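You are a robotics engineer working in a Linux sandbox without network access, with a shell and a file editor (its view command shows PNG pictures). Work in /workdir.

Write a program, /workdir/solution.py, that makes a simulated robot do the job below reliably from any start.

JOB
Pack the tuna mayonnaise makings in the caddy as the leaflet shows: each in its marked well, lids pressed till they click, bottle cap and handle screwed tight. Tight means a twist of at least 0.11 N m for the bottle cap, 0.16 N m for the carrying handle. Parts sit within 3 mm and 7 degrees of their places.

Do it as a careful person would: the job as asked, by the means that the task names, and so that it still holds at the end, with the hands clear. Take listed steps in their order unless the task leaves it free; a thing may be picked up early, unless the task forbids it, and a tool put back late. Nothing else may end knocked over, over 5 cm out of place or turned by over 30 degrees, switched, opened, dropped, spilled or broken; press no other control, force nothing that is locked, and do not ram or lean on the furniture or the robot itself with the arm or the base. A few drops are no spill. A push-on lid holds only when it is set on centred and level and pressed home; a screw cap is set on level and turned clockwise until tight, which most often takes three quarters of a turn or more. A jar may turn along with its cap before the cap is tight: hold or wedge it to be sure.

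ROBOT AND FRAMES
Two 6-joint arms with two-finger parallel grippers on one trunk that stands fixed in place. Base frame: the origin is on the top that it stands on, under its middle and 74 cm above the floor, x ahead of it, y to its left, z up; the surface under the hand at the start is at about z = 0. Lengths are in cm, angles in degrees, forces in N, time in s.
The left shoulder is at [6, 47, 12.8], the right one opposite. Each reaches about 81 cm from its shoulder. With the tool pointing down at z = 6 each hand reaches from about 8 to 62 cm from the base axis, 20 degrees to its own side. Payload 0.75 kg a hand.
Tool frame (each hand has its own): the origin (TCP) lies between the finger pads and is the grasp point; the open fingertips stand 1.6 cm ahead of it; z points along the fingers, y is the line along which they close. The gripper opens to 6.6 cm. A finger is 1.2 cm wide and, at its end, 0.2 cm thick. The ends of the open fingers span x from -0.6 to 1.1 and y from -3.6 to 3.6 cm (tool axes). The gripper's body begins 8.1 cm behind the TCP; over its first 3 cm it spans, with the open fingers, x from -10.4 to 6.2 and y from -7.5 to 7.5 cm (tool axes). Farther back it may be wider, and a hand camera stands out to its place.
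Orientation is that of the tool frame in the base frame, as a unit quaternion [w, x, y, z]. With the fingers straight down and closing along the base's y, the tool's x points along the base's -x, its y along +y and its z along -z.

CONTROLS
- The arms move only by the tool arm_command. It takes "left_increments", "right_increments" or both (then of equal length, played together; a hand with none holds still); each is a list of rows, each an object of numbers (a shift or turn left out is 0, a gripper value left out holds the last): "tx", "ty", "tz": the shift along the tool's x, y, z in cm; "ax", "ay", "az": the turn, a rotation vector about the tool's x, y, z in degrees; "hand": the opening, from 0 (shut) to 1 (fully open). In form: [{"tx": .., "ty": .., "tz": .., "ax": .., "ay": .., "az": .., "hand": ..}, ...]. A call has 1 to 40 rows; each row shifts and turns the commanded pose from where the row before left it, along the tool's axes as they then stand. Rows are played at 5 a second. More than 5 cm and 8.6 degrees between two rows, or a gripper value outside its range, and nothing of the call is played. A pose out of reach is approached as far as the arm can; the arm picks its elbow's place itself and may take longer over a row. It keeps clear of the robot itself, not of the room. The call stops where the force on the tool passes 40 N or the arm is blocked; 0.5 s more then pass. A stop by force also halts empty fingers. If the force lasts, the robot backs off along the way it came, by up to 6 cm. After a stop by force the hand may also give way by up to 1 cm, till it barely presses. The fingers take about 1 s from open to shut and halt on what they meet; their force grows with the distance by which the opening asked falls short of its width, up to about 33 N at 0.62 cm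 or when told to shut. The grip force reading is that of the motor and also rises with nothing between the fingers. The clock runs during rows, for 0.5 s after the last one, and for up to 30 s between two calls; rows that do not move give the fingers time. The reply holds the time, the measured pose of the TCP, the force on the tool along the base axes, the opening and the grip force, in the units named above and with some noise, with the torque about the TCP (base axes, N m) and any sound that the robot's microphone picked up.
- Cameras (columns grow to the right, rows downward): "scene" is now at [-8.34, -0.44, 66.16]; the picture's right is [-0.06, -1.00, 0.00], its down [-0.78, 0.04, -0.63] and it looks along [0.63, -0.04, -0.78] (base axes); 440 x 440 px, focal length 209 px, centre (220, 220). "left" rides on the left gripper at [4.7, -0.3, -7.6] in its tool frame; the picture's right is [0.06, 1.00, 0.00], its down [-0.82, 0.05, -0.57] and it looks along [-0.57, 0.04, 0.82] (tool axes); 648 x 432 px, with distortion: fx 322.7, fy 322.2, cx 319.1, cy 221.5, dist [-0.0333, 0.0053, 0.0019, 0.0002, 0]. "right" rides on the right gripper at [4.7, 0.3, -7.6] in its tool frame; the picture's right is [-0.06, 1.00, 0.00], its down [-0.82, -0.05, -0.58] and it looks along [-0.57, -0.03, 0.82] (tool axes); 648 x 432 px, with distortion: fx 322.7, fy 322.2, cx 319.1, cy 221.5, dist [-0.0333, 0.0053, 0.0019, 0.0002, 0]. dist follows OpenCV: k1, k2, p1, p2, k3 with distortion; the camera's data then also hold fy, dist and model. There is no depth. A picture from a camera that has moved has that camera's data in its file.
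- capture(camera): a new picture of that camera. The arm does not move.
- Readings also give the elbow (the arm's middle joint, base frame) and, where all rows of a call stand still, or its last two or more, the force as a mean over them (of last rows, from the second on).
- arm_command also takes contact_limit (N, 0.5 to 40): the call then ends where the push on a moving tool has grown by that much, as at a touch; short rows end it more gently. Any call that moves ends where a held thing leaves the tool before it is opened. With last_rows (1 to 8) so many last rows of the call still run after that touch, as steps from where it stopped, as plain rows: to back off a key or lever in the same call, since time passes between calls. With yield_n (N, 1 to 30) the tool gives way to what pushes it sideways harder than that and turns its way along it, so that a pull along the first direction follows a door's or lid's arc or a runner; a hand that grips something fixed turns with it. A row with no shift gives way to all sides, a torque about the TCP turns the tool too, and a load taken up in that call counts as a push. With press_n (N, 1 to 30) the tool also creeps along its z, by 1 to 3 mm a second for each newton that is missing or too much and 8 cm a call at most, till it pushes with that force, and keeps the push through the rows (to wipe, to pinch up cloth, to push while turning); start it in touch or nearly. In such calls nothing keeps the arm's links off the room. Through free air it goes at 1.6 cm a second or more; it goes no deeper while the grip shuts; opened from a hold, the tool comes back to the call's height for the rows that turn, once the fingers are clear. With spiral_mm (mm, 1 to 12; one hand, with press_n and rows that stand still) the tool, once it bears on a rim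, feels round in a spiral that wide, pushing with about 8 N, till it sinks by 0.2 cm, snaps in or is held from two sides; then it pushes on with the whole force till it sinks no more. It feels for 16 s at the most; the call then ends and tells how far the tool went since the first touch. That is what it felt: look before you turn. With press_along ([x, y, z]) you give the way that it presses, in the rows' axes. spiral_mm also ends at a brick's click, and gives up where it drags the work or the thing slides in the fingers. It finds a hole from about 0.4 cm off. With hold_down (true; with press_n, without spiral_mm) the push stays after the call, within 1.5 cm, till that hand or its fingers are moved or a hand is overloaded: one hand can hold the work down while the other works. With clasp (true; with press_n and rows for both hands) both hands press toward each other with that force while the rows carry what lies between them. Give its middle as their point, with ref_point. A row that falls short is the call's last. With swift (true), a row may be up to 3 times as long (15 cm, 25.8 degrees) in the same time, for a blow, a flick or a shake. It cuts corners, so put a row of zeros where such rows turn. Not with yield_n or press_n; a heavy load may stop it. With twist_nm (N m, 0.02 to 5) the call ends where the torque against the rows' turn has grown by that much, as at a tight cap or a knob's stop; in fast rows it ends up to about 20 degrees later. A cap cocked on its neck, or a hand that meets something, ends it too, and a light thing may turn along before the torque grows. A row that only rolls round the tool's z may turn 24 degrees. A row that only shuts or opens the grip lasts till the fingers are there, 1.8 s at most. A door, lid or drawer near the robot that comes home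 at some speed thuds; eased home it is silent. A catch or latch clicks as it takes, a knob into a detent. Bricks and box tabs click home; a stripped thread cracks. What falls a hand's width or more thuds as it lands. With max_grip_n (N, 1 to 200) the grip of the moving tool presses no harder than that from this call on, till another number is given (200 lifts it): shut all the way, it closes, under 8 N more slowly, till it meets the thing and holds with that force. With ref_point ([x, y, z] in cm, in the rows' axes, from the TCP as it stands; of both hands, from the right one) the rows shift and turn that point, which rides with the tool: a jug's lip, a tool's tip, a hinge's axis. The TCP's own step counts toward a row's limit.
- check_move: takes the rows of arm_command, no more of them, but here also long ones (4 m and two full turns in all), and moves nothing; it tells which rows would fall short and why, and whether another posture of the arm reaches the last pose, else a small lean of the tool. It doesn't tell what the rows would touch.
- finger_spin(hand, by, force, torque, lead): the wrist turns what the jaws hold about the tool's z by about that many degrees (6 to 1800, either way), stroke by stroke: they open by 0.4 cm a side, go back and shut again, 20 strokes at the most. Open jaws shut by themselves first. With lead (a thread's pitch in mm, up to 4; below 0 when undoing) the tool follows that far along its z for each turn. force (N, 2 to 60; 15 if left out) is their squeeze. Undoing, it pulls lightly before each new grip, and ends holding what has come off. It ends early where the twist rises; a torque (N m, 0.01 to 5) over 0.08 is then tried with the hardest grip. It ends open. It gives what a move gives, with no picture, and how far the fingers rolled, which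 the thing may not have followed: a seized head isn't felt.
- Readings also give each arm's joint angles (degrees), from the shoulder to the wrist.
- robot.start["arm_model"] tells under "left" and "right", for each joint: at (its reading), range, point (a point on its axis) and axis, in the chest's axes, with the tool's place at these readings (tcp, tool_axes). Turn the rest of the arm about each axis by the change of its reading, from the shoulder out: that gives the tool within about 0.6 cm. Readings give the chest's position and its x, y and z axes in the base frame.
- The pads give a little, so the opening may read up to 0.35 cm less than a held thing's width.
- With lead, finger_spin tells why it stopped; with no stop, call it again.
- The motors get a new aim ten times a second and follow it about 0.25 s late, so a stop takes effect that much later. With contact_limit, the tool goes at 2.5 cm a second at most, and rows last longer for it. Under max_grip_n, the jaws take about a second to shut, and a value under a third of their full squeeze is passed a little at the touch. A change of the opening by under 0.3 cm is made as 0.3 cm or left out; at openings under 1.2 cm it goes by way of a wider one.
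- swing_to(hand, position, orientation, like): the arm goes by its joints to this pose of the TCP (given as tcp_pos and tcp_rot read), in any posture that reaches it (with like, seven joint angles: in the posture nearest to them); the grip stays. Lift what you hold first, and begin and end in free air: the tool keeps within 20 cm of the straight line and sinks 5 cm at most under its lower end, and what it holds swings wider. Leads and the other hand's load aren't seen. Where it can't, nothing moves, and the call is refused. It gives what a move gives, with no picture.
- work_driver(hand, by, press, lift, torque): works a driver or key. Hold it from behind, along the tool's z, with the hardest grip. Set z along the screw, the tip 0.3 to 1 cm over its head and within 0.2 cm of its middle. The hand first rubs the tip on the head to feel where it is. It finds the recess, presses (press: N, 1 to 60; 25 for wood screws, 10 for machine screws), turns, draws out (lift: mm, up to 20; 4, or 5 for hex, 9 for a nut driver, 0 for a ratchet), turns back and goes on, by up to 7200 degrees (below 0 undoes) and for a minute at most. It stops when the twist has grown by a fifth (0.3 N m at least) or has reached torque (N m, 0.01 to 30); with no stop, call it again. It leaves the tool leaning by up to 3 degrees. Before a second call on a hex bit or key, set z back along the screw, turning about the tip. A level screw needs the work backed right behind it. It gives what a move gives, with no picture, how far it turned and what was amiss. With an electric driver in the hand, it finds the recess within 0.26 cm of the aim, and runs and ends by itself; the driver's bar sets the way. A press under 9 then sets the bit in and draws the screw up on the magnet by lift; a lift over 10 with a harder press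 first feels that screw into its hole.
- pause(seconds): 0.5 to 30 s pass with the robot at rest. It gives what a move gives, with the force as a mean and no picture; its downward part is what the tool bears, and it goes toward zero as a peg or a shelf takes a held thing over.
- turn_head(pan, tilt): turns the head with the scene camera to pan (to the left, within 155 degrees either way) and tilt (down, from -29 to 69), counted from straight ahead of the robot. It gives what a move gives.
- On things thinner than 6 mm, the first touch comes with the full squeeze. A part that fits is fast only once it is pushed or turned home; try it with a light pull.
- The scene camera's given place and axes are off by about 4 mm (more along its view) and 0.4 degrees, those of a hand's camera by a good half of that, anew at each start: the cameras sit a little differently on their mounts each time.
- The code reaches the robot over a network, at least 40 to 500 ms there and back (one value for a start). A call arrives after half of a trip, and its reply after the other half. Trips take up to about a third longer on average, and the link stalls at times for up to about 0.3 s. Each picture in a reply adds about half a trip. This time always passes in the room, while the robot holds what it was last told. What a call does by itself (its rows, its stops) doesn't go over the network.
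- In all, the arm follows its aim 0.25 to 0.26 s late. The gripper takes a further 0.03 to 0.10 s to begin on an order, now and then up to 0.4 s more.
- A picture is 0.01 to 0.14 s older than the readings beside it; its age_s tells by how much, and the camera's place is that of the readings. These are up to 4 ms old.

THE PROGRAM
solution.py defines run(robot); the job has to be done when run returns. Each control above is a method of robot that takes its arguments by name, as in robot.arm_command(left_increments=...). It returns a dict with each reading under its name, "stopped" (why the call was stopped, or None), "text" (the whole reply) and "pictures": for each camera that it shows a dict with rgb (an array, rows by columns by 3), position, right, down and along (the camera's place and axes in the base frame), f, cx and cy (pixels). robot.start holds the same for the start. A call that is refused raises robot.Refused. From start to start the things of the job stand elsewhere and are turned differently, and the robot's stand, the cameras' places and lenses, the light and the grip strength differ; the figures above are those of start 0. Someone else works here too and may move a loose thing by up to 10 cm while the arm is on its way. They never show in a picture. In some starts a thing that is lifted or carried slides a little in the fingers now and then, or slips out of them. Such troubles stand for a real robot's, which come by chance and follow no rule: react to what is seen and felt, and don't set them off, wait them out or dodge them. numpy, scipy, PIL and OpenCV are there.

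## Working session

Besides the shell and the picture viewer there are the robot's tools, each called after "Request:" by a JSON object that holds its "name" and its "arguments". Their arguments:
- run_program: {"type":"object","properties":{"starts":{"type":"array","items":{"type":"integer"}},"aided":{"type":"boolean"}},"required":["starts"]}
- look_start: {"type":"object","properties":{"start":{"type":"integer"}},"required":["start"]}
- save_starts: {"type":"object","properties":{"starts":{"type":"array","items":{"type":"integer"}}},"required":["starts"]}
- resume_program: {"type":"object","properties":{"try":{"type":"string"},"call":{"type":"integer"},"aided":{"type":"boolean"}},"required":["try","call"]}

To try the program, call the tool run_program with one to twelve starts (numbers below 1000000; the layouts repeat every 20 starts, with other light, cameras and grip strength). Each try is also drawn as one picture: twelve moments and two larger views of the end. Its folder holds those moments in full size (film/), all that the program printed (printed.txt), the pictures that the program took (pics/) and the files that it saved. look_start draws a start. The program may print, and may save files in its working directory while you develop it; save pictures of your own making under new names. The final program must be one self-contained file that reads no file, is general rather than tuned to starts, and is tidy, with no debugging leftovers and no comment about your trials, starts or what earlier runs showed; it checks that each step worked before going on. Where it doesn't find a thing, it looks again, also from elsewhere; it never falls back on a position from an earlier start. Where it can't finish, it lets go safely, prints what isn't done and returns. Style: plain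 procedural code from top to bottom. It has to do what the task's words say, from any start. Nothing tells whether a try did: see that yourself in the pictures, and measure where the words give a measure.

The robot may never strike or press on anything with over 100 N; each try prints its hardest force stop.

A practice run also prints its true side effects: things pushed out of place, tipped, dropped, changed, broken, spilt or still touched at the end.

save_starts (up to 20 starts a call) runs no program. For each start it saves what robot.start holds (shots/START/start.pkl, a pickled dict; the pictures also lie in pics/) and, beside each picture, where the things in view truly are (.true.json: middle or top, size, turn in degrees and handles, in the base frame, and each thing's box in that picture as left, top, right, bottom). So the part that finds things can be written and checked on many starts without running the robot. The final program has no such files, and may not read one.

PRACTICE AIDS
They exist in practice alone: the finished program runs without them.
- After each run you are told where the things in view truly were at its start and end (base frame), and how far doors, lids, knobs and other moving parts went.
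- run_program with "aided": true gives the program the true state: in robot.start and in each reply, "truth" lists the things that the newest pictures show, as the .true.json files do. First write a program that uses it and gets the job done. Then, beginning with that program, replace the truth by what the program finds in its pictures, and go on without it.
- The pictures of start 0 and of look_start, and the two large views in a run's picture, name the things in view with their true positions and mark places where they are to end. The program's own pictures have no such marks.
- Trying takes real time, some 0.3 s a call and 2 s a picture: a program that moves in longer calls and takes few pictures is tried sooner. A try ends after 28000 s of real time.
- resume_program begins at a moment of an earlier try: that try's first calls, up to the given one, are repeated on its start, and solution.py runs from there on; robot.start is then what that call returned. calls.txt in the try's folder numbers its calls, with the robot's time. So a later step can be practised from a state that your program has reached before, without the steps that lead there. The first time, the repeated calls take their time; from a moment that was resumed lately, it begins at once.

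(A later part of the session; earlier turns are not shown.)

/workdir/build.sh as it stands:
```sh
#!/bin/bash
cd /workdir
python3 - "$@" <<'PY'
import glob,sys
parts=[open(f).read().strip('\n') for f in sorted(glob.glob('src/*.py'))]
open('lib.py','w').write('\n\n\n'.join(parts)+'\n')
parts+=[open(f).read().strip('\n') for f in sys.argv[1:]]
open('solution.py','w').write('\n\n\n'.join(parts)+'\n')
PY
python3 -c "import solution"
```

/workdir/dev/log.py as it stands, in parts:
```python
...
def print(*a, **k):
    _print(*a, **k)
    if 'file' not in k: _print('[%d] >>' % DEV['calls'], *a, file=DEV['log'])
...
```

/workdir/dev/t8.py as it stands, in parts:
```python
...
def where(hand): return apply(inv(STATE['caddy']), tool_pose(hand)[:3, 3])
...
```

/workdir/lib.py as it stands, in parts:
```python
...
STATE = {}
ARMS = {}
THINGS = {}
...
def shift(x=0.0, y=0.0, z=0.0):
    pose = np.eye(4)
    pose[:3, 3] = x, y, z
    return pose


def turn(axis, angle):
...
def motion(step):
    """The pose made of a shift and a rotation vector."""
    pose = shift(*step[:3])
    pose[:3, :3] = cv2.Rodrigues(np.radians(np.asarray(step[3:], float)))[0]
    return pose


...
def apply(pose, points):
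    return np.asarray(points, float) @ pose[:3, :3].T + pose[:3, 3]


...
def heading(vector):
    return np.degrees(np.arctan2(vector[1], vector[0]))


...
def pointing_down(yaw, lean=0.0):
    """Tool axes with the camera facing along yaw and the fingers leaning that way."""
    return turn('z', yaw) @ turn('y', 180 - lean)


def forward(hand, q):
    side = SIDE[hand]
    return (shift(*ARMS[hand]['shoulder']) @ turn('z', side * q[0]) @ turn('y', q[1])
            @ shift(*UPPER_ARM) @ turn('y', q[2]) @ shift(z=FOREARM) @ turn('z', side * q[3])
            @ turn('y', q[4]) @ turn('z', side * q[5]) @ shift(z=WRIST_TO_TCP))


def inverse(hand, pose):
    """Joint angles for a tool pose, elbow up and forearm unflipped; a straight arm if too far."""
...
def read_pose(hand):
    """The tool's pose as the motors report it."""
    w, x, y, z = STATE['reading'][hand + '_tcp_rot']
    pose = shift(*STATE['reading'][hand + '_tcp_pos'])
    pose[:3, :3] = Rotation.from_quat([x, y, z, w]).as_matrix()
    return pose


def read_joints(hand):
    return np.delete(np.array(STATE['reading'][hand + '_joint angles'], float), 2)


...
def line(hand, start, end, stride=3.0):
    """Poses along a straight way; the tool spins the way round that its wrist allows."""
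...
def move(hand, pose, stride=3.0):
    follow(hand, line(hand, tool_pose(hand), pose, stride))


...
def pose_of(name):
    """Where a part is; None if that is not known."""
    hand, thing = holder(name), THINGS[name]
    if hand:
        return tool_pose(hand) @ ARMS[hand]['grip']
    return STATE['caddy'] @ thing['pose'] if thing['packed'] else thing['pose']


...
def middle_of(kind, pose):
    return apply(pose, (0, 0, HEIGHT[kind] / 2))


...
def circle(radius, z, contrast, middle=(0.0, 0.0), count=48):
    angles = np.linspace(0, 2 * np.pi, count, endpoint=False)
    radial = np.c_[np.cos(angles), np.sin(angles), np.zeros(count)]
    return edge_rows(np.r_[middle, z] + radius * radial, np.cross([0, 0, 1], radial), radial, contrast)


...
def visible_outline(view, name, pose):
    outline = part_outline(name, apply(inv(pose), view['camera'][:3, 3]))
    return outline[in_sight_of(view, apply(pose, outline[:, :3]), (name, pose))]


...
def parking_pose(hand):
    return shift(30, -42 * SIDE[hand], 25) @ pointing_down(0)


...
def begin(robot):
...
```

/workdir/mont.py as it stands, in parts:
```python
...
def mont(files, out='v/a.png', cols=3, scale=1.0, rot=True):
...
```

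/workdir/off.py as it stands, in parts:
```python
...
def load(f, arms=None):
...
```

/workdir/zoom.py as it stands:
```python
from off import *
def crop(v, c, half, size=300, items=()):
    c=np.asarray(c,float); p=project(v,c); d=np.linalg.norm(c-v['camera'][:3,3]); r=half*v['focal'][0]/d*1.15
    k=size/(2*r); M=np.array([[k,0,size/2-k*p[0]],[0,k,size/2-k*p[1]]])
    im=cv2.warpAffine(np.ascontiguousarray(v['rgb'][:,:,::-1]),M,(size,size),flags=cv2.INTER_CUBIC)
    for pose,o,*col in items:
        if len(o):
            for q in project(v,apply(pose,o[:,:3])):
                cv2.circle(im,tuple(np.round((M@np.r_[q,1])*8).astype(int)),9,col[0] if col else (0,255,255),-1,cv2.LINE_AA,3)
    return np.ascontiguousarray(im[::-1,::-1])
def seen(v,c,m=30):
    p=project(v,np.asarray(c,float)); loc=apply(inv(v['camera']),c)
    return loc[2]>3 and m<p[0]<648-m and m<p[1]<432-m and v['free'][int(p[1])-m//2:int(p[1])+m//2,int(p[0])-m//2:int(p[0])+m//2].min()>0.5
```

```bash
cd /workdir && cat > an1.py <<'EOF'
import pickle, sys, numpy as np, lib
from lib import *
np.set_printoptions(precision=2, suppress=True, linewidth=220)
for run in sys.argv[1:]:
    R = pickle.load(open(f'runs/{run}/rec.pkl','rb'))
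    print(run)
    last=None; line=''
    for r in R:
        if r['tag'] in ('go', None):
            if line: print(line); line=''
            continue
        if r['goal'] is None: continue
        e = (apply(r['pose'], (0,0,4)) - apply(r['goal'], (0,0,4)))*10
        if np.abs(e).max()>50: continue
        if not line: line='%-5s %-6s'%(r['hand'], r['tag'])
        line += ' (%.1f %.1f|%.0f)'%(e[0],e[1],e[2])
    print(line)
EOF
python3 an1.py 022_start3 022_start7
```

```text
022_start3
left  settle (0.9 -6.0|-5) (-0.1 0.2|-0) (0.4 0.8|-1) (-1.3 1.8|-0) (2.3 -0.5|5) (1.3 -1.6|4) (0.3 0.0|-6) (-0.3 2.3|-3)
left  staged (0.8 -3.0|-0) (-0.5 -0.8|-1) (-1.1 0.5|0) (-0.6 -0.6|-0) (-0.9 0.0|0) (0.5 -0.6|-0) (-0.1 0.5|-1)
left  fine   (1.1 -2.8|-4) (-0.2 -0.0|-0) (-0.4 0.4|1) (-0.5 0.2|-0) (-0.5 0.8|-1) (0.7 -0.6|-0) (0.4 2.1|-1) (1.4 1.8|-2) (-0.2 -0.1|1) (-2.0 -0.9|0) (-1.4 1.4|2) (-0.3 -0.7|3)
left  settle (3.1 -2.5|-2) (1.7 1.2|-2) (-0.1 -0.2|-1) (-2.7 1.7|2) (-1.0 -0.2|2) (-0.2 -1.4|2) (-0.5 -0.8|-0) (0.6 -2.0|2)
left  staged (0.9 -0.9|-2) (-0.6 -0.2|-2) (-0.4 0.8|-2) (-0.5 0.9|1) (0.1 0.4|-1) (0.1 0.4|0) (0.2 0.1|1)
left  fine   (-0.5 -3.6|2) (-2.5 -1.3|-5) (-2.1 0.7|-2) (-0.3 0.7|-0) (0.7 -0.2|-1) (0.6 -0.1|-0) (-0.2 0.7|-3) (-2.0 2.6|-2) (-0.3 -0.1|1) (0.8 -0.6|3) (2.1 -1.4|1) (0.5 0.4|-3)
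left  settle (-1.8 -3.8|6) (3.3 -0.3|-14) (-0.7 1.8|-0) (-0.3 0.5|9) (0.5 0.2|5) (-3.0 -1.7|-1) (-1.2 -1.0|-9) (1.0 -0.2|-3)
left  staged (2.4 3.6|-1) (-0.2 0.7|6) (-6.7 -5.0|2) (2.0 -0.2|-13) (1.0 1.7|-0) (1.7 1.2|3) (1.8 0.5|-2)
left  fine   (2.6 0.5|-2) (-0.1 0.3|3) (1.4 -0.4|-2) (1.0 0.9|-7) (-0.5 -0.0|-1) (-0.4 -0.6|1) (0.2 0.4|1) (1.6 0.6|-1) (-1.0 2.1|-4) (-0.7 1.0|14) (-0.9 -1.3|-11) (-1.8 -1.1|11)
right settle (0.3 3.8|-6) (-2.0 1.4|-0) (-1.2 0.5|-0) (-1.1 0.6|-1) (0.5 -0.9|-1) (1.7 -1.6|-1) (1.7 -1.2|0) (-0.3 2.6|4)
right staged (-1.2 1.7|-6) (-1.8 0.6|-0) (0.1 -0.4|0) (-0.2 -1.9|-3) (0.2 -3.2|1) (1.9 0.6|4) (1.1 -0.4|0)
right fine   (0.3 1.0|-6) (0.3 -1.9|-2) (2.6 1.2|3) (2.4 -0.4|2) (0.8 -0.6|-1) (-1.4 0.4|0) (-1.3 0.1|1) (-2.3 1.4|1) (-0.8 -0.8|-3) (0.5 -0.2|-3) (-0.3 -1.6|-2) (2.5 0.4|3)
right settle (1.1 2.1|3) (-0.6 2.0|-4) (-1.4 -1.4|-4) (-0.0 -0.1|-1) (1.5 0.9|1) (1.8 -0.8|2) (1.0 -1.5|2) (-1.4 -0.4|-1)
right staged (1.5 0.7|0) (1.5 2.3|3) (-0.7 -0.2|-7) (-1.3 1.5|-1) (-0.9 -1.0|-1) (-1.7 -1.6|-2) (-1.6 -0.6|-0)
right fine   (0.1 0.7|-6) (-1.6 -0.1|-4) (-0.2 1.8|2) (-2.1 0.3|3) (0.4 0.6|3) (0.3 -0.1|1) (-0.1 -0.7|-2) (0.0 -0.6|-0) (-0.0 -1.3|1) (1.3 0.5|0) (0.4 -0.2|-1) (0.6 0.2|0)
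right settle (-0.9 -1.3|-4) (0.4 0.9|-4) (-2.5 0.0|-2) (0.2 2.2|-4) (-1.0 0.9|1) (-0.6 -1.1|-1) (-1.2 -1.9|8) (1.1 1.2|-2)
right staged (-4.9 -11.5|14) (1.0 -0.2|-9) (-0.4 -1.1|2) (0.1 0.6|3) (-0.7 1.9|-0) (0.9 0.5|-2) (-1.1 0.7|-0)
right fine   (-1.0 1.0|0) (-1.8 0.7|1) (-1.5 1.7|-11) (0.1 -0.1|-2) (-0.3 0.2|-1) (-0.0 -2.1|13) (1.4 -0.1|2) (0.5 0.8|-5) (-1.5 0.7|-1) (-0.7 0.7|1) (-0.5 1.0|2) (0.6 -1.5|-1)
022_start7
left  settle (1.0 -2.7|-9) (1.1 -0.6|0) (0.7 0.4|-0) (-0.3 0.4|-0) (-0.5 0.9|-0) (-0.6 1.3|-0) (0.2 -0.0|4) (2.4 -1.5|0)
left  staged (-0.3 1.0|-6) (0.3 -0.0|-1) (-0.0 0.8|-1) (0.2 1.1|-2) (-1.1 0.4|-1) (-1.1 0.4|-0) (-1.7 -0.5|-0)
left  fine   (0.2 -0.5|-5) (0.1 -1.6|-1) (0.3 -0.1|2) (0.4 -0.3|0) (-1.1 0.4|-1) (0.2 0.3|0) (0.2 1.2|-1) (0.7 0.5|1) (1.4 0.9|-2) (0.2 1.9|-0) (0.3 0.1|-0) (-0.9 -0.2|-2)
left  settle (1.7 -2.3|0) (-1.3 -0.1|-2) (-1.7 -0.9|-0) (-1.7 -0.7|-0) (-0.2 0.3|3) (0.9 0.3|3) (1.1 -0.2|1) (1.0 1.9|-1)
left  staged (0.2 0.8|-3) (0.8 0.4|-0) (-0.3 1.5|4) (-0.8 -0.8|-4) (-3.1 0.4|-1) (-1.8 -1.2|1) (1.3 -0.9|1)
left  fine   (1.1 -2.0|-3) (-0.5 -0.8|1) (-0.8 -0.7|1) (-1.2 -0.0|-0) (0.3 0.1|1) (0.1 0.4|-2) (-2.2 -0.3|-0) (-2.4 1.6|-3) (-0.4 -0.6|-1) (0.5 0.2|1) (0.6 -1.2|2) (-0.3 1.2|-5)
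left  settle (-4.2 -3.7|2) (1.2 -3.3|-11) (-1.7 1.1|1) (0.6 -1.4|-3) (-0.5 1.2|4) (-0.2 0.1|0) (0.1 -0.9|2) (0.9 0.7|-6)
left  staged (-3.9 1.2|1) (-3.3 -1.5|3) (2.3 2.1|-9) (2.1 2.7|-4) (-0.4 2.1|11) (0.4 -1.8|-2) (0.7 -2.3|-2)
left  fine   (1.1 0.3|1) (5.5 1.9|-4) (0.5 2.7|-9) (-0.4 -1.5|8) (-1.1 0.7|-1) (-3.4 -0.7|9) (0.2 -2.0|-1) (-0.2 0.0|-3) (-1.4 -0.6|-1) (-0.9 -0.1|1) (0.9 2.4|-2) (1.1 1.0|1)
right settle (2.3 1.4|-8) (0.8 -1.2|-0) (1.0 -2.9|-0) (1.3 -0.4|6) (1.7 2.7|4) (-0.2 0.3|-1) (-0.5 -0.3|-1) (0.5 0.9|-6)
right staged (0.6 3.6|4) (1.0 0.7|-13) (0.6 -1.1|-0) (1.0 -0.4|2) (1.0 -0.4|-1) (0.1 -1.9|-0) (0.2 -1.8|2)
right fine   (2.6 2.1|-4) (1.6 0.1|2) (1.5 -0.3|-1) (-0.2 -2.4|-0) (-0.2 1.3|1) (-0.1 0.0|2) (-0.8 -2.0|-4) (-1.6 -1.9|-3) (-0.6 0.8|-2) (-0.5 -0.0|-0) (-0.2 -0.0|0) (0.1 0.6|-0)
right settle (1.2 1.8|-3) (0.2 1.0|-3) (-0.7 -0.6|-2) (0.2 0.3|2) (-0.0 -0.2|2) (-0.1 -0.2|2) (0.7 -0.2|1) (1.4 0.7|-0)
right staged (2.5 1.2|4) (0.3 -0.3|-8) (0.1 -0.8|-3) (-0.1 0.4|-0) (0.2 -0.6|-0) (-0.0 0.2|0) (-0.4 0.5|-0)
right fine   (1.5 3.4|6) (-0.1 1.5|-9) (-1.2 -0.7|-6) (-1.2 -0.6|-1) (-0.7 -0.1|-0) (-0.6 0.1|1) (-1.7 -0.7|2) (0.4 0.9|1) (-0.1 0.4|-0) (0.2 0.2|-0) (0.2 0.3|1) (1.6 -0.5|0)
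right settle (1.3 1.1|-3) (-0.0 1.6|-14) (-0.1 0.8|0) (-0.9 -0.1|12) (0.1 1.6|-4) (-1.2 -0.7|-2) (-0.2 0.6|6) (-0.3 1.8|-13)
right staged (-0.2 -2.1|5) (0.6 -1.4|-10) (1.2 -0.4|-4) (0.3 1.4|-1) (-0.9 -1.1|4) (-0.4 -1.0|1) (-0.4 0.3|-2)
right fine   (1.1 1.3|6) (0.2 0.5|6) (-0.4 1.4|-15) (-0.6 -0.4|0) (0.2 -0.4|-2) (-0.6 -1.8|5) (-0.1 -2.3|-6) (1.2 0.1|0) (1.4 0.1|2) (-1.8 -1.9|1) (0.2 1.3|12) (0.9 -1.0|-1)
```

```bash
cd /workdir && cat > an2.py <<'EOF'
import pickle, sys, numpy as np
import matplotlib; matplotlib.use('Agg')
import matplotlib.pyplot as plt
R = pickle.load(open(f'runs/{sys.argv[1]}/rec.pkl','rb'))
hand=sys.argv[2]
R=[r for r in R if r['hand']==hand][1:-1]
q=np.array([r['q'] for r in R]); c=np.array([r['cmd'] for r in R])
fig,ax=plt.subplots(6,1,figsize=(14,12))
dq=np.diff(q,axis=0,prepend=q[:1])
for j in range(6):
    e=c[:,j]-q[:,j]
    ax[j].plot(e,'k-',lw=.5)
    ax[j].scatter(np.arange(len(e)),e,c=np.where(dq[:,j]>0.06,'r',np.where(dq[:,j]<-0.06,'b','g')),s=15+10*np.minimum(np.abs(dq[:,j]),4))
    ax[j].grid()
plt.tight_layout(); plt.savefig('v/a.png',dpi=80)
EOF
python3 an2.py 022_start3 left || python3 -c "import matplotlib"
```

```text
Traceback (most recent call last):
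  File "/workdir/an2.py", line 2, in <module>
    import matplotlib; matplotlib.use('Agg')
    ^^^^^^^^^^^^^^^^^
ModuleNotFoundError: No module named 'matplotlib'
Traceback (most recent call last):
  File "<string>", line 1, in <module>
    import matplotlib
ModuleNotFoundError: No module named 'matplotlib'
```

```bash
cd /workdir && cat > plot.py <<'EOF'
import cv2, numpy as np
def panel(x, y, col=None, size=None, W=1300, H=170, line=True, title=''):
    im=np.full((H,W,3),255,np.uint8); x=np.asarray(x,float); y=np.asarray(y,float)
    x0,x1,y0,y1=x.min(),x.max(),y.min(),y.max()
    P=np.c_[40+(x-x0)/(x1-x0+1e-9)*(W-50), H-10-(y-y0)/(y1-y0+1e-9)*(H-20)].astype(int)
    st=next(s for s in (.01,.02,.05,.1,.2,.5,1,2,5,10,20,50,100) if (y1-y0)/s<8)
    for t in np.arange(np.ceil(y0/st),y1/st+1e-9)*st:
        r=int(H-10-(t-y0)/(y1-y0+1e-9)*(H-20)); cv2.line(im,(35,r),(W,r),(220,220,220)); cv2.putText(im,'%.2g'%t,(0,r+4),0,.35,(0,0,0))
    if line: cv2.polylines(im,[P.reshape(-1,1,2)],False,(150,150,150))
    for k,p in enumerate(P): cv2.circle(im,tuple(p),int(size[k]) if size is not None else 2,col[k] if col is not None else (0,0,0),-1)
    cv2.putText(im,title+' x %.1f..%.1f'%(x0,x1),(45,12),0,.4,(0,0,0)); cv2.line(im,(0,H-1),(W,H-1),(0,0,0))
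    return im
EOF
cat > an2.py <<'EOF'
import pickle, sys, numpy as np, cv2
from plot import panel
R = pickle.load(open(f'runs/{sys.argv[1]}/rec.pkl','rb'))
hand=sys.argv[2]
R=[r for r in R if r['hand']==hand][1:-1]
q=np.array([r['q'] for r in R]); c=np.array([r['cmd'] for r in R])
dq=np.diff(q,axis=0,prepend=q[:1]); ims=[]
for j in range(6):
    e=c[:,j]-q[:,j]
    ims.append(panel(np.arange(len(e)),e,[(0,0,255) if d>.06 else (255,0,0) if d<-.06 else (0,160,0) for d in dq[:,j]],2+np.minimum(np.abs(dq[:,j]),3),title='j%d'%(j+1)))
cv2.imwrite('v/a.png',np.vstack(ims))
EOF
python3 an2.py 022_start3 left
```

```text
(no output)
```

View /workdir/v/a.png

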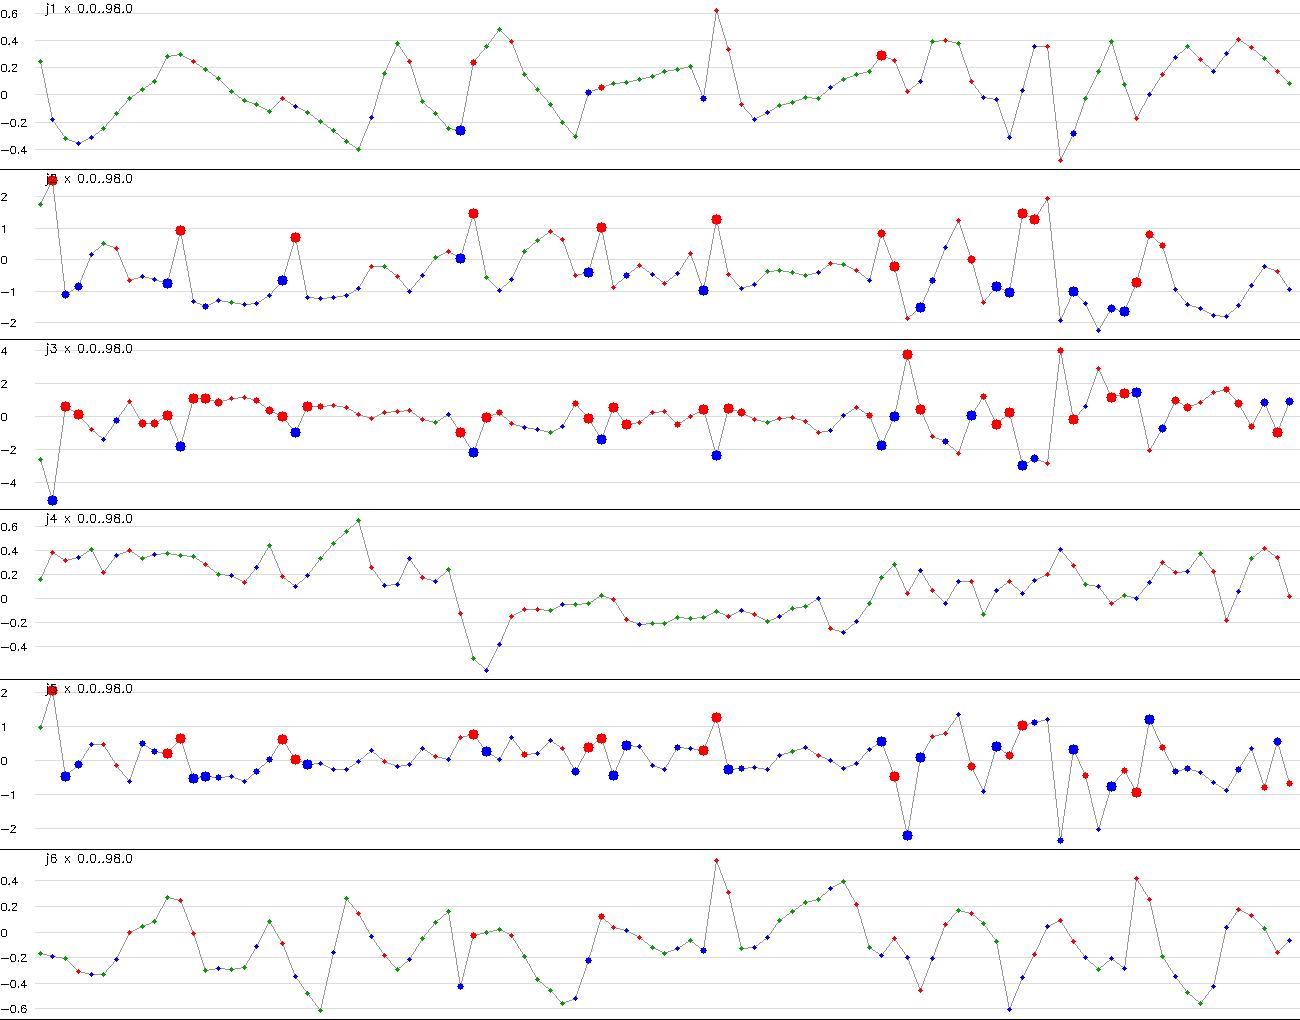

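```bash
cd /workdir && cat > dev/servo2.py <<'EOF'
import pickle
np.set_printoptions(precision=2, suppress=True, linewidth=200)
REC = []
CMD = {}
_call = call
def call(control, **a):
    reply = _call(control, **a)
    hand = 'left'
    for row in a.get(hand + '_increments', ()):
        CMD[hand] = CMD[hand] @ motion([row.get(k, 0) for k in ('tx', 'ty', 'tz', 'ax', 'ay', 'az')])
    REC.append(dict(tag=STATE.get('tag'), hand=hand, cmd=inverse(hand, CMD[hand]), C=CMD[hand].copy(), q=inverse(hand, read_pose(hand)), pose=read_pose(hand), force=reply['left_force'], moment=reply['left_moment'], control=control, t=reply['time_s'], joints=read_joints(hand), shoulder=ARMS[hand]['shoulder']))
    return reply
def raw(d, n=1, still=0):
    v = CMD['left'][:3, :3].T @ np.array(d, float) / n
    call('arm_command', left_increments=[dict(tx=v[0], ty=v[1], tz=v[2])] * n + [{}] * still)
def run(robot):
    begin(robot)
    hand = 'left'
    CMD[hand] = read_pose(hand)
    move('right', parking_pose('right'))
    for (x, y, lean) in ((27.5, 0, 0), (37.7, -6, 20)):
        yaw = heading(np.array([x, y, 0]) - ARMS[hand]['shoulder'])
        base = shift(x, y, 20) @ pointing_down(yaw, lean)
        STATE['tag'] = 'go'
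        move(hand, base)
        STATE['tag'] = 'pause'
        for k in range(3): call('pause', seconds=1.0)
        STATE['tag'] = 'z'
        for s in (-1, 1):
            for k in range(14): raw((0, 0, s * 0.25))
        STATE['tag'] = 'pause'
        for k in range(2): call('pause', seconds=1.0)
        STATE['tag'] = 'tan'
        t = turn('z', yaw)[:3, 1]
        for s in (-1, 1):
            for k in range(10): raw(s * 0.12 * t)
        STATE['tag'] = 'rad'
        t = turn('z', yaw)[:3, 0]
        for s in (-1, 1):
            for k in range(10): raw(s * 0.12 * t)
    pickle.dump(REC, open('rec.pkl', 'wb'))
EOF
./build.sh dev/servo2.py
```

```text
(no output)
```

Request:
{"name": "run_program", "arguments": {"starts": [3]}}

```text
start 3: the program ran to its end; ended at 132 s after 149 calls; force stops 0; side effects: none; picture: runs/023_start3/film.png
truly, at the start (base frame, cm): red tomato pot middle [32.0, 16.0, 3.6], turned -90.0 degrees; yellow tuna pot middle [28.0, -21.3, 3.6], turned 0.0 degrees; green cucumber pot middle [37.5, 33.7, 3.6], turned 63.0 degrees; purple olive pot middle [32.5, -39.5, 3.6], turned -148.0 degrees; blue mayonnaise pot middle [48.9, 31.2, 3.6], turned -92.0 degrees; lemon juice bottle middle [46.7, 3.6, 5.5], turned -61.0 degrees; pot lid middle [40.0, -22.0, 1.8], turned -90.0 degrees; pot lid middle [42.3, -37.4, 1.8], turned -113.0 degrees; pot lid middle [34.9, 23.7, 1.8], turned 159.0 degrees; pot lid middle [53.3, 23.0, 1.2], turned 99.0 degrees; pot lid middle [33.7, -30.8, 1.8], turned 1.0 degrees; carrying handle middle [46.0, -8.8, 2.5], turned 9.0 degrees; wooden caddy middle [31.8, -3.0, 3.4], turned -90.0 degrees; makings board middle [36.0, -3.0, 1.4], turned -90.0 degrees; caddy leaflet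 middle [62.6, -5.8, 13.3], turned -91.0 degrees
truly, at the end (base frame, cm): red tomato pot middle [32.0, 16.0, 3.6], turned -90.0 degrees; yellow tuna pot middle [28.0, -21.3, 3.6], turned 0.0 degrees; green cucumber pot middle [37.5, 33.7, 3.6], turned 63.0 degrees; purple olive pot middle [32.5, -39.5, 3.6], turned -148.0 degrees; blue mayonnaise pot middle [48.9, 31.2, 3.6], turned -92.0 degrees; lemon juice bottle middle [46.7, 3.6, 5.5], turned -61.0 degrees; pot lid middle [40.0, -22.0, 1.8], turned -90.0 degrees; pot lid middle [42.3, -37.4, 1.8], turned -113.0 degrees; pot lid middle [34.9, 23.7, 1.8], turned 159.0 degrees; pot lid middle [53.3, 23.0, 1.2], turned 99.0 degrees; pot lid middle [33.7, -30.8, 1.8], turned 1.0 degrees; bottle cap middle [49.0, -39.7, 2.1], turned -178.0 degrees; carrying handle middle [46.0, -8.8, 2.5], turned 9.0 degrees; wooden caddy middle [31.8, -3.0, 3.4], turned -90.0 degrees; makings board middle [36.0, -3.0, 1.4], turned -90.0 degrees; caddy leaflet middle [62.6, -5.8, 13.3], turned -91.0 degrees
```

```bash
cd /workdir && cat > an3.py <<'EOF'
import pickle, sys, numpy as np, cv2, lib
from lib import *
from plot import panel
R = pickle.load(open(f'runs/{sys.argv[1]}/rec.pkl','rb'))[2:]
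ARMS['left']={'shoulder':R[0]['shoulder']}
def jac(q):
    T=forward('left',q); J=[]
    for j in range(6):
        d=np.zeros(6); d[j]=.01; T2=forward('left',q+d)
        J.append(np.r_[(T2[:3,3]-T[:3,3])/100, Rotation.from_matrix(T2[:3,:3]@T[:3,:3].T).as_rotvec()]/np.radians(.01))
    return np.array(J)
q=np.array([r['q'] for r in R]); c=np.array([r['cmd'] for r in R])
tau=np.array([jac(r['q'])@np.r_[r['force'],r['moment']] for r in R])
col=[{'go':(0,0,0),'pause':(0,160,0),'z':(0,0,255),'tan':(255,0,0),'rad':(200,0,200)}[r['tag']] for r in R]
n=np.arange(len(R)); ims=[]
for j in (0,1,2,4):
    ims.append(np.hstack([panel(n,c[:,j]-q[:,j],col,W=900,H=150,title='e j%d'%(j+1)),panel(c[:,j]-q[:,j],tau[:,j],col,W=400,H=150,line=False,title='tau vs e')]))
E=np.array([turn('z',-heading(r['pose'][:2,3]-r['shoulder'][:2]))[:3,:3]@(r['C'][:3,3]-r['pose'][:3,3]) for r in R])
for k in range(3): ims.append(np.hstack([panel(n,E[:,k],col,W=900,H=150,title='cmd-meas '+('rad','tan','z')[k]),panel(n,tau[:,(2,0,1)[k]],col,W=400,H=150,title='tau%d'%(3,1,2)[k])]))
cv2.imwrite('v/a.png',np.vstack(ims))
EOF
python3 an3.py 023_start3
```

```text
(no output)
```

View /workdir/v/a.png

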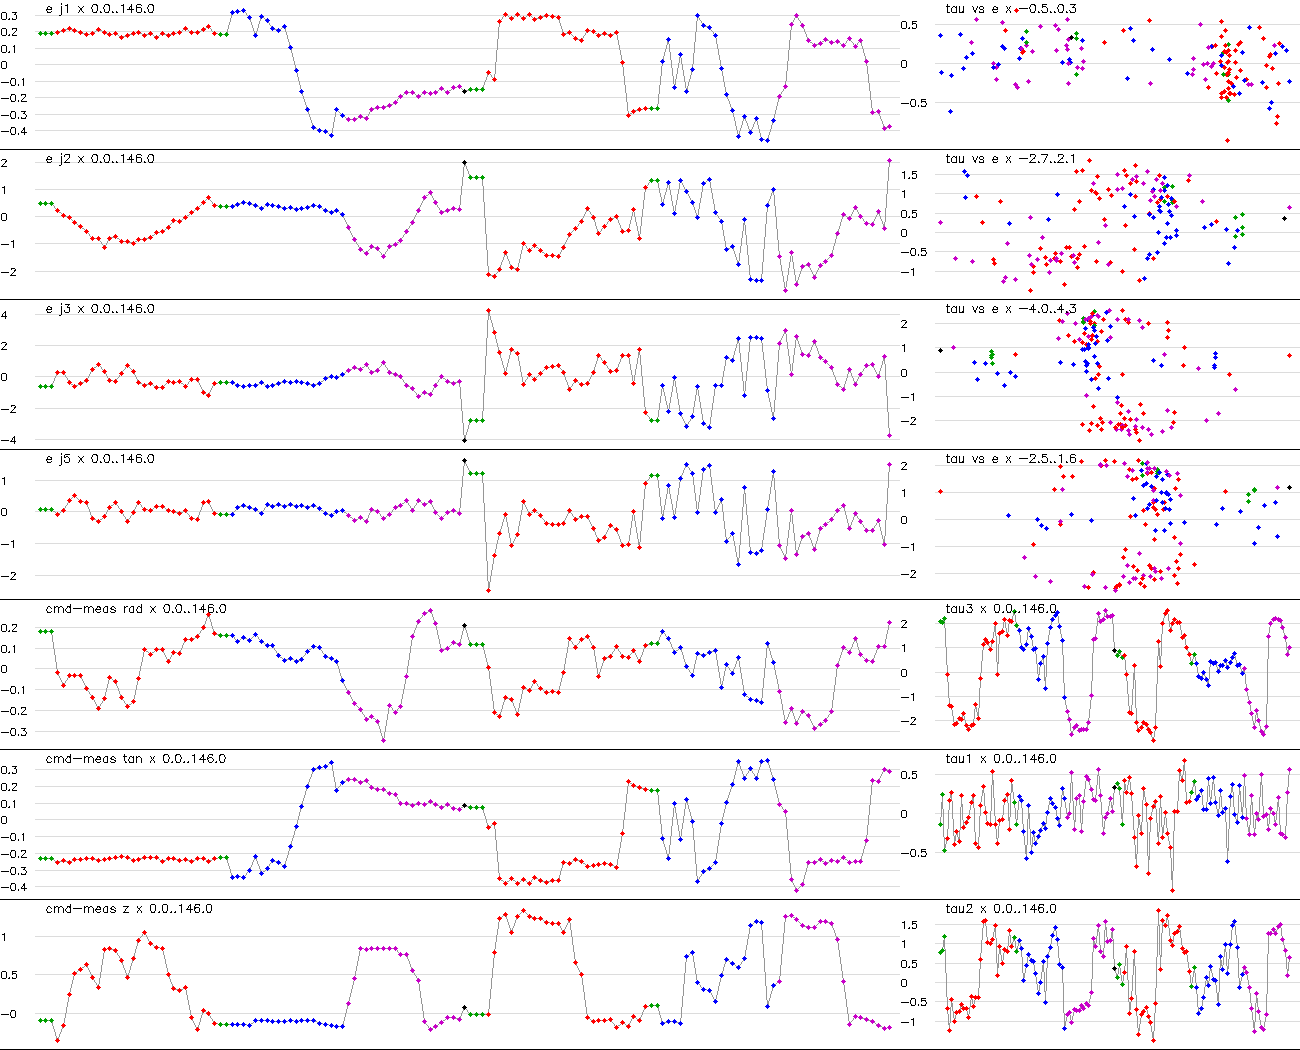

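```bash
cd /workdir && python3 - <<'EOF'
s=open('dev/servo2.py').read()
s=s.replace("[dict(tx=v[0], ty=v[1], tz=v[2])] * n + [{}] * still)", "[dict(tx=v[0], ty=v[1], tz=v[2])] * n + [dict(az=a) for a in (3, -6, 6, -3)])")
open('dev/servo3.py','w').write(s)
EOF
./build.sh dev/servo3.py
```

```text
(no output)
```

Request:
{"name": "run_program", "arguments": {"starts": [3]}}

```text
start 3: the program ran to its end; ended at 244 s after 149 calls; force stops 0; side effects: none; picture: runs/024_start3/film.png
truly, at the start (base frame, cm): red tomato pot middle [32.0, 16.0, 3.6], turned -90.0 degrees; yellow tuna pot middle [28.0, -21.3, 3.6], turned 0.0 degrees; green cucumber pot middle [37.5, 33.7, 3.6], turned 63.0 degrees; purple olive pot middle [32.5, -39.5, 3.6], turned -148.0 degrees; blue mayonnaise pot middle [48.9, 31.2, 3.6], turned -92.0 degrees; lemon juice bottle middle [46.7, 3.6, 5.5], turned -61.0 degrees; pot lid middle [40.0, -22.0, 1.8], turned -90.0 degrees; pot lid middle [42.3, -37.4, 1.8], turned -113.0 degrees; pot lid middle [34.9, 23.7, 1.8], turned 159.0 degrees; pot lid middle [53.3, 23.0, 1.2], turned 99.0 degrees; pot lid middle [33.7, -30.8, 1.8], turned 1.0 degrees; carrying handle middle [46.0, -8.8, 2.5], turned 9.0 degrees; wooden caddy middle [31.8, -3.0, 3.4], turned -90.0 degrees; makings board middle [36.0, -3.0, 1.4], turned -90.0 degrees; caddy leaflet middle [62.6, -5.8, 13.3], turned -91.0 degrees
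truly, at the end (base frame, cm): red tomato pot middle [32.0, 16.0, 3.6], turned -90.0 degrees; yellow tuna pot middle [28.0, -21.3, 3.6], turned 0.0 degrees; green cucumber pot middle [37.5, 33.7, 3.6], turned 63.0 degrees; purple olive pot middle [32.5, -39.5, 3.6], turned -148.0 degrees; blue mayonnaise pot middle [48.9, 31.2, 3.6], turned -92.0 degrees; lemon juice bottle middle [46.7, 3.6, 5.5], turned -61.0 degrees; pot lid middle [40.0, -22.0, 1.8], turned -90.0 degrees; pot lid middle [42.3, -37.4, 1.8], turned -113.0 degrees; pot lid middle [34.9, 23.7, 1.8], turned 159.0 degrees; pot lid middle [53.3, 23.0, 1.2], turned 99.0 degrees; pot lid middle [33.7, -30.8, 1.8], turned 1.0 degrees; bottle cap middle [49.0, -39.7, 2.1], turned -178.0 degrees; carrying handle middle [46.0, -8.8, 2.5], turned 9.0 degrees; wooden caddy middle [31.8, -3.0, 3.4], turned -90.0 degrees; makings board middle [36.0, -3.0, 1.4], turned -90.0 degrees; caddy leaflet middle [62.6, -5.8, 13.3], turned -91.0 degrees
```

```bash
cd /workdir && python3 an3.py 024_start3
```

```text
(no output)
```

View /workdir/v/a.png

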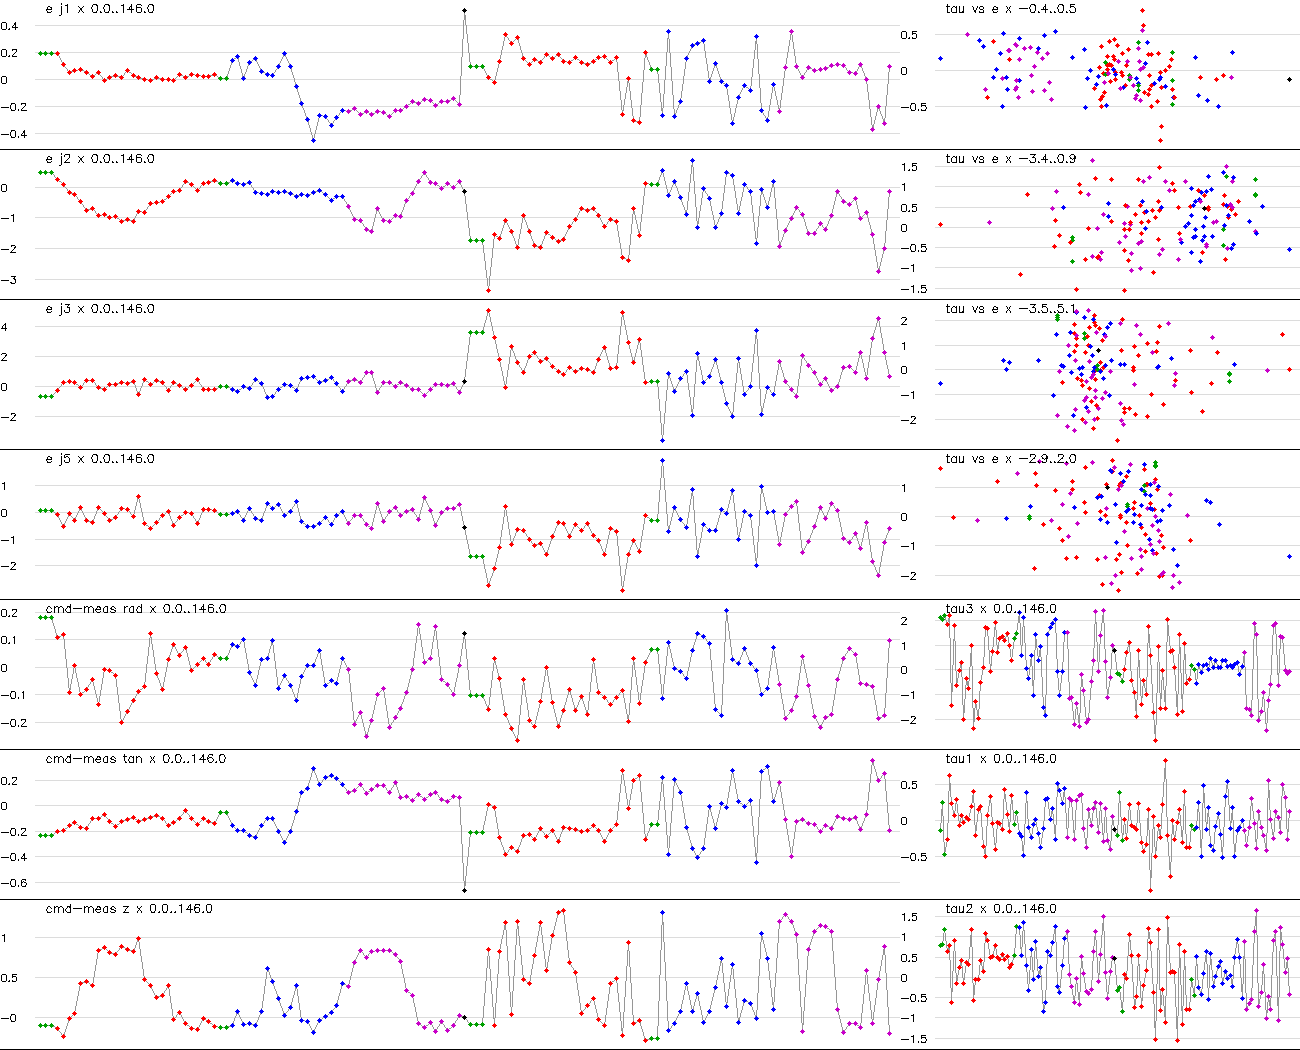

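```bash
cd /workdir
./build.sh dev/log.py; cat > z1.py <<'EOF'
from zoom import *
import sys
ims=[]
for spec in sys.argv[1:]:
    run,ns=spec.split(':')
    for n in ns.split(','):
        v=load(f'runs/{run}/views/{int(n):04d}.pkl'); hand=v['hand']; name=ARMS[hand]['held']; P=pose_of(name)
        im=crop(v,middle_of(THINGS[name]['kind'],P),4.2,320,[(P,visible_outline(v,name,P))])
        cv2.putText(im,n,(5,18),0,.6,(0,255,255),2); ims.append(im)
mont(ims,cols=4)
EOF
python3 z1.py 021_start7:84,86,88,109,111,113,165,167,169,211,213,215
```

```text
(no output)
```

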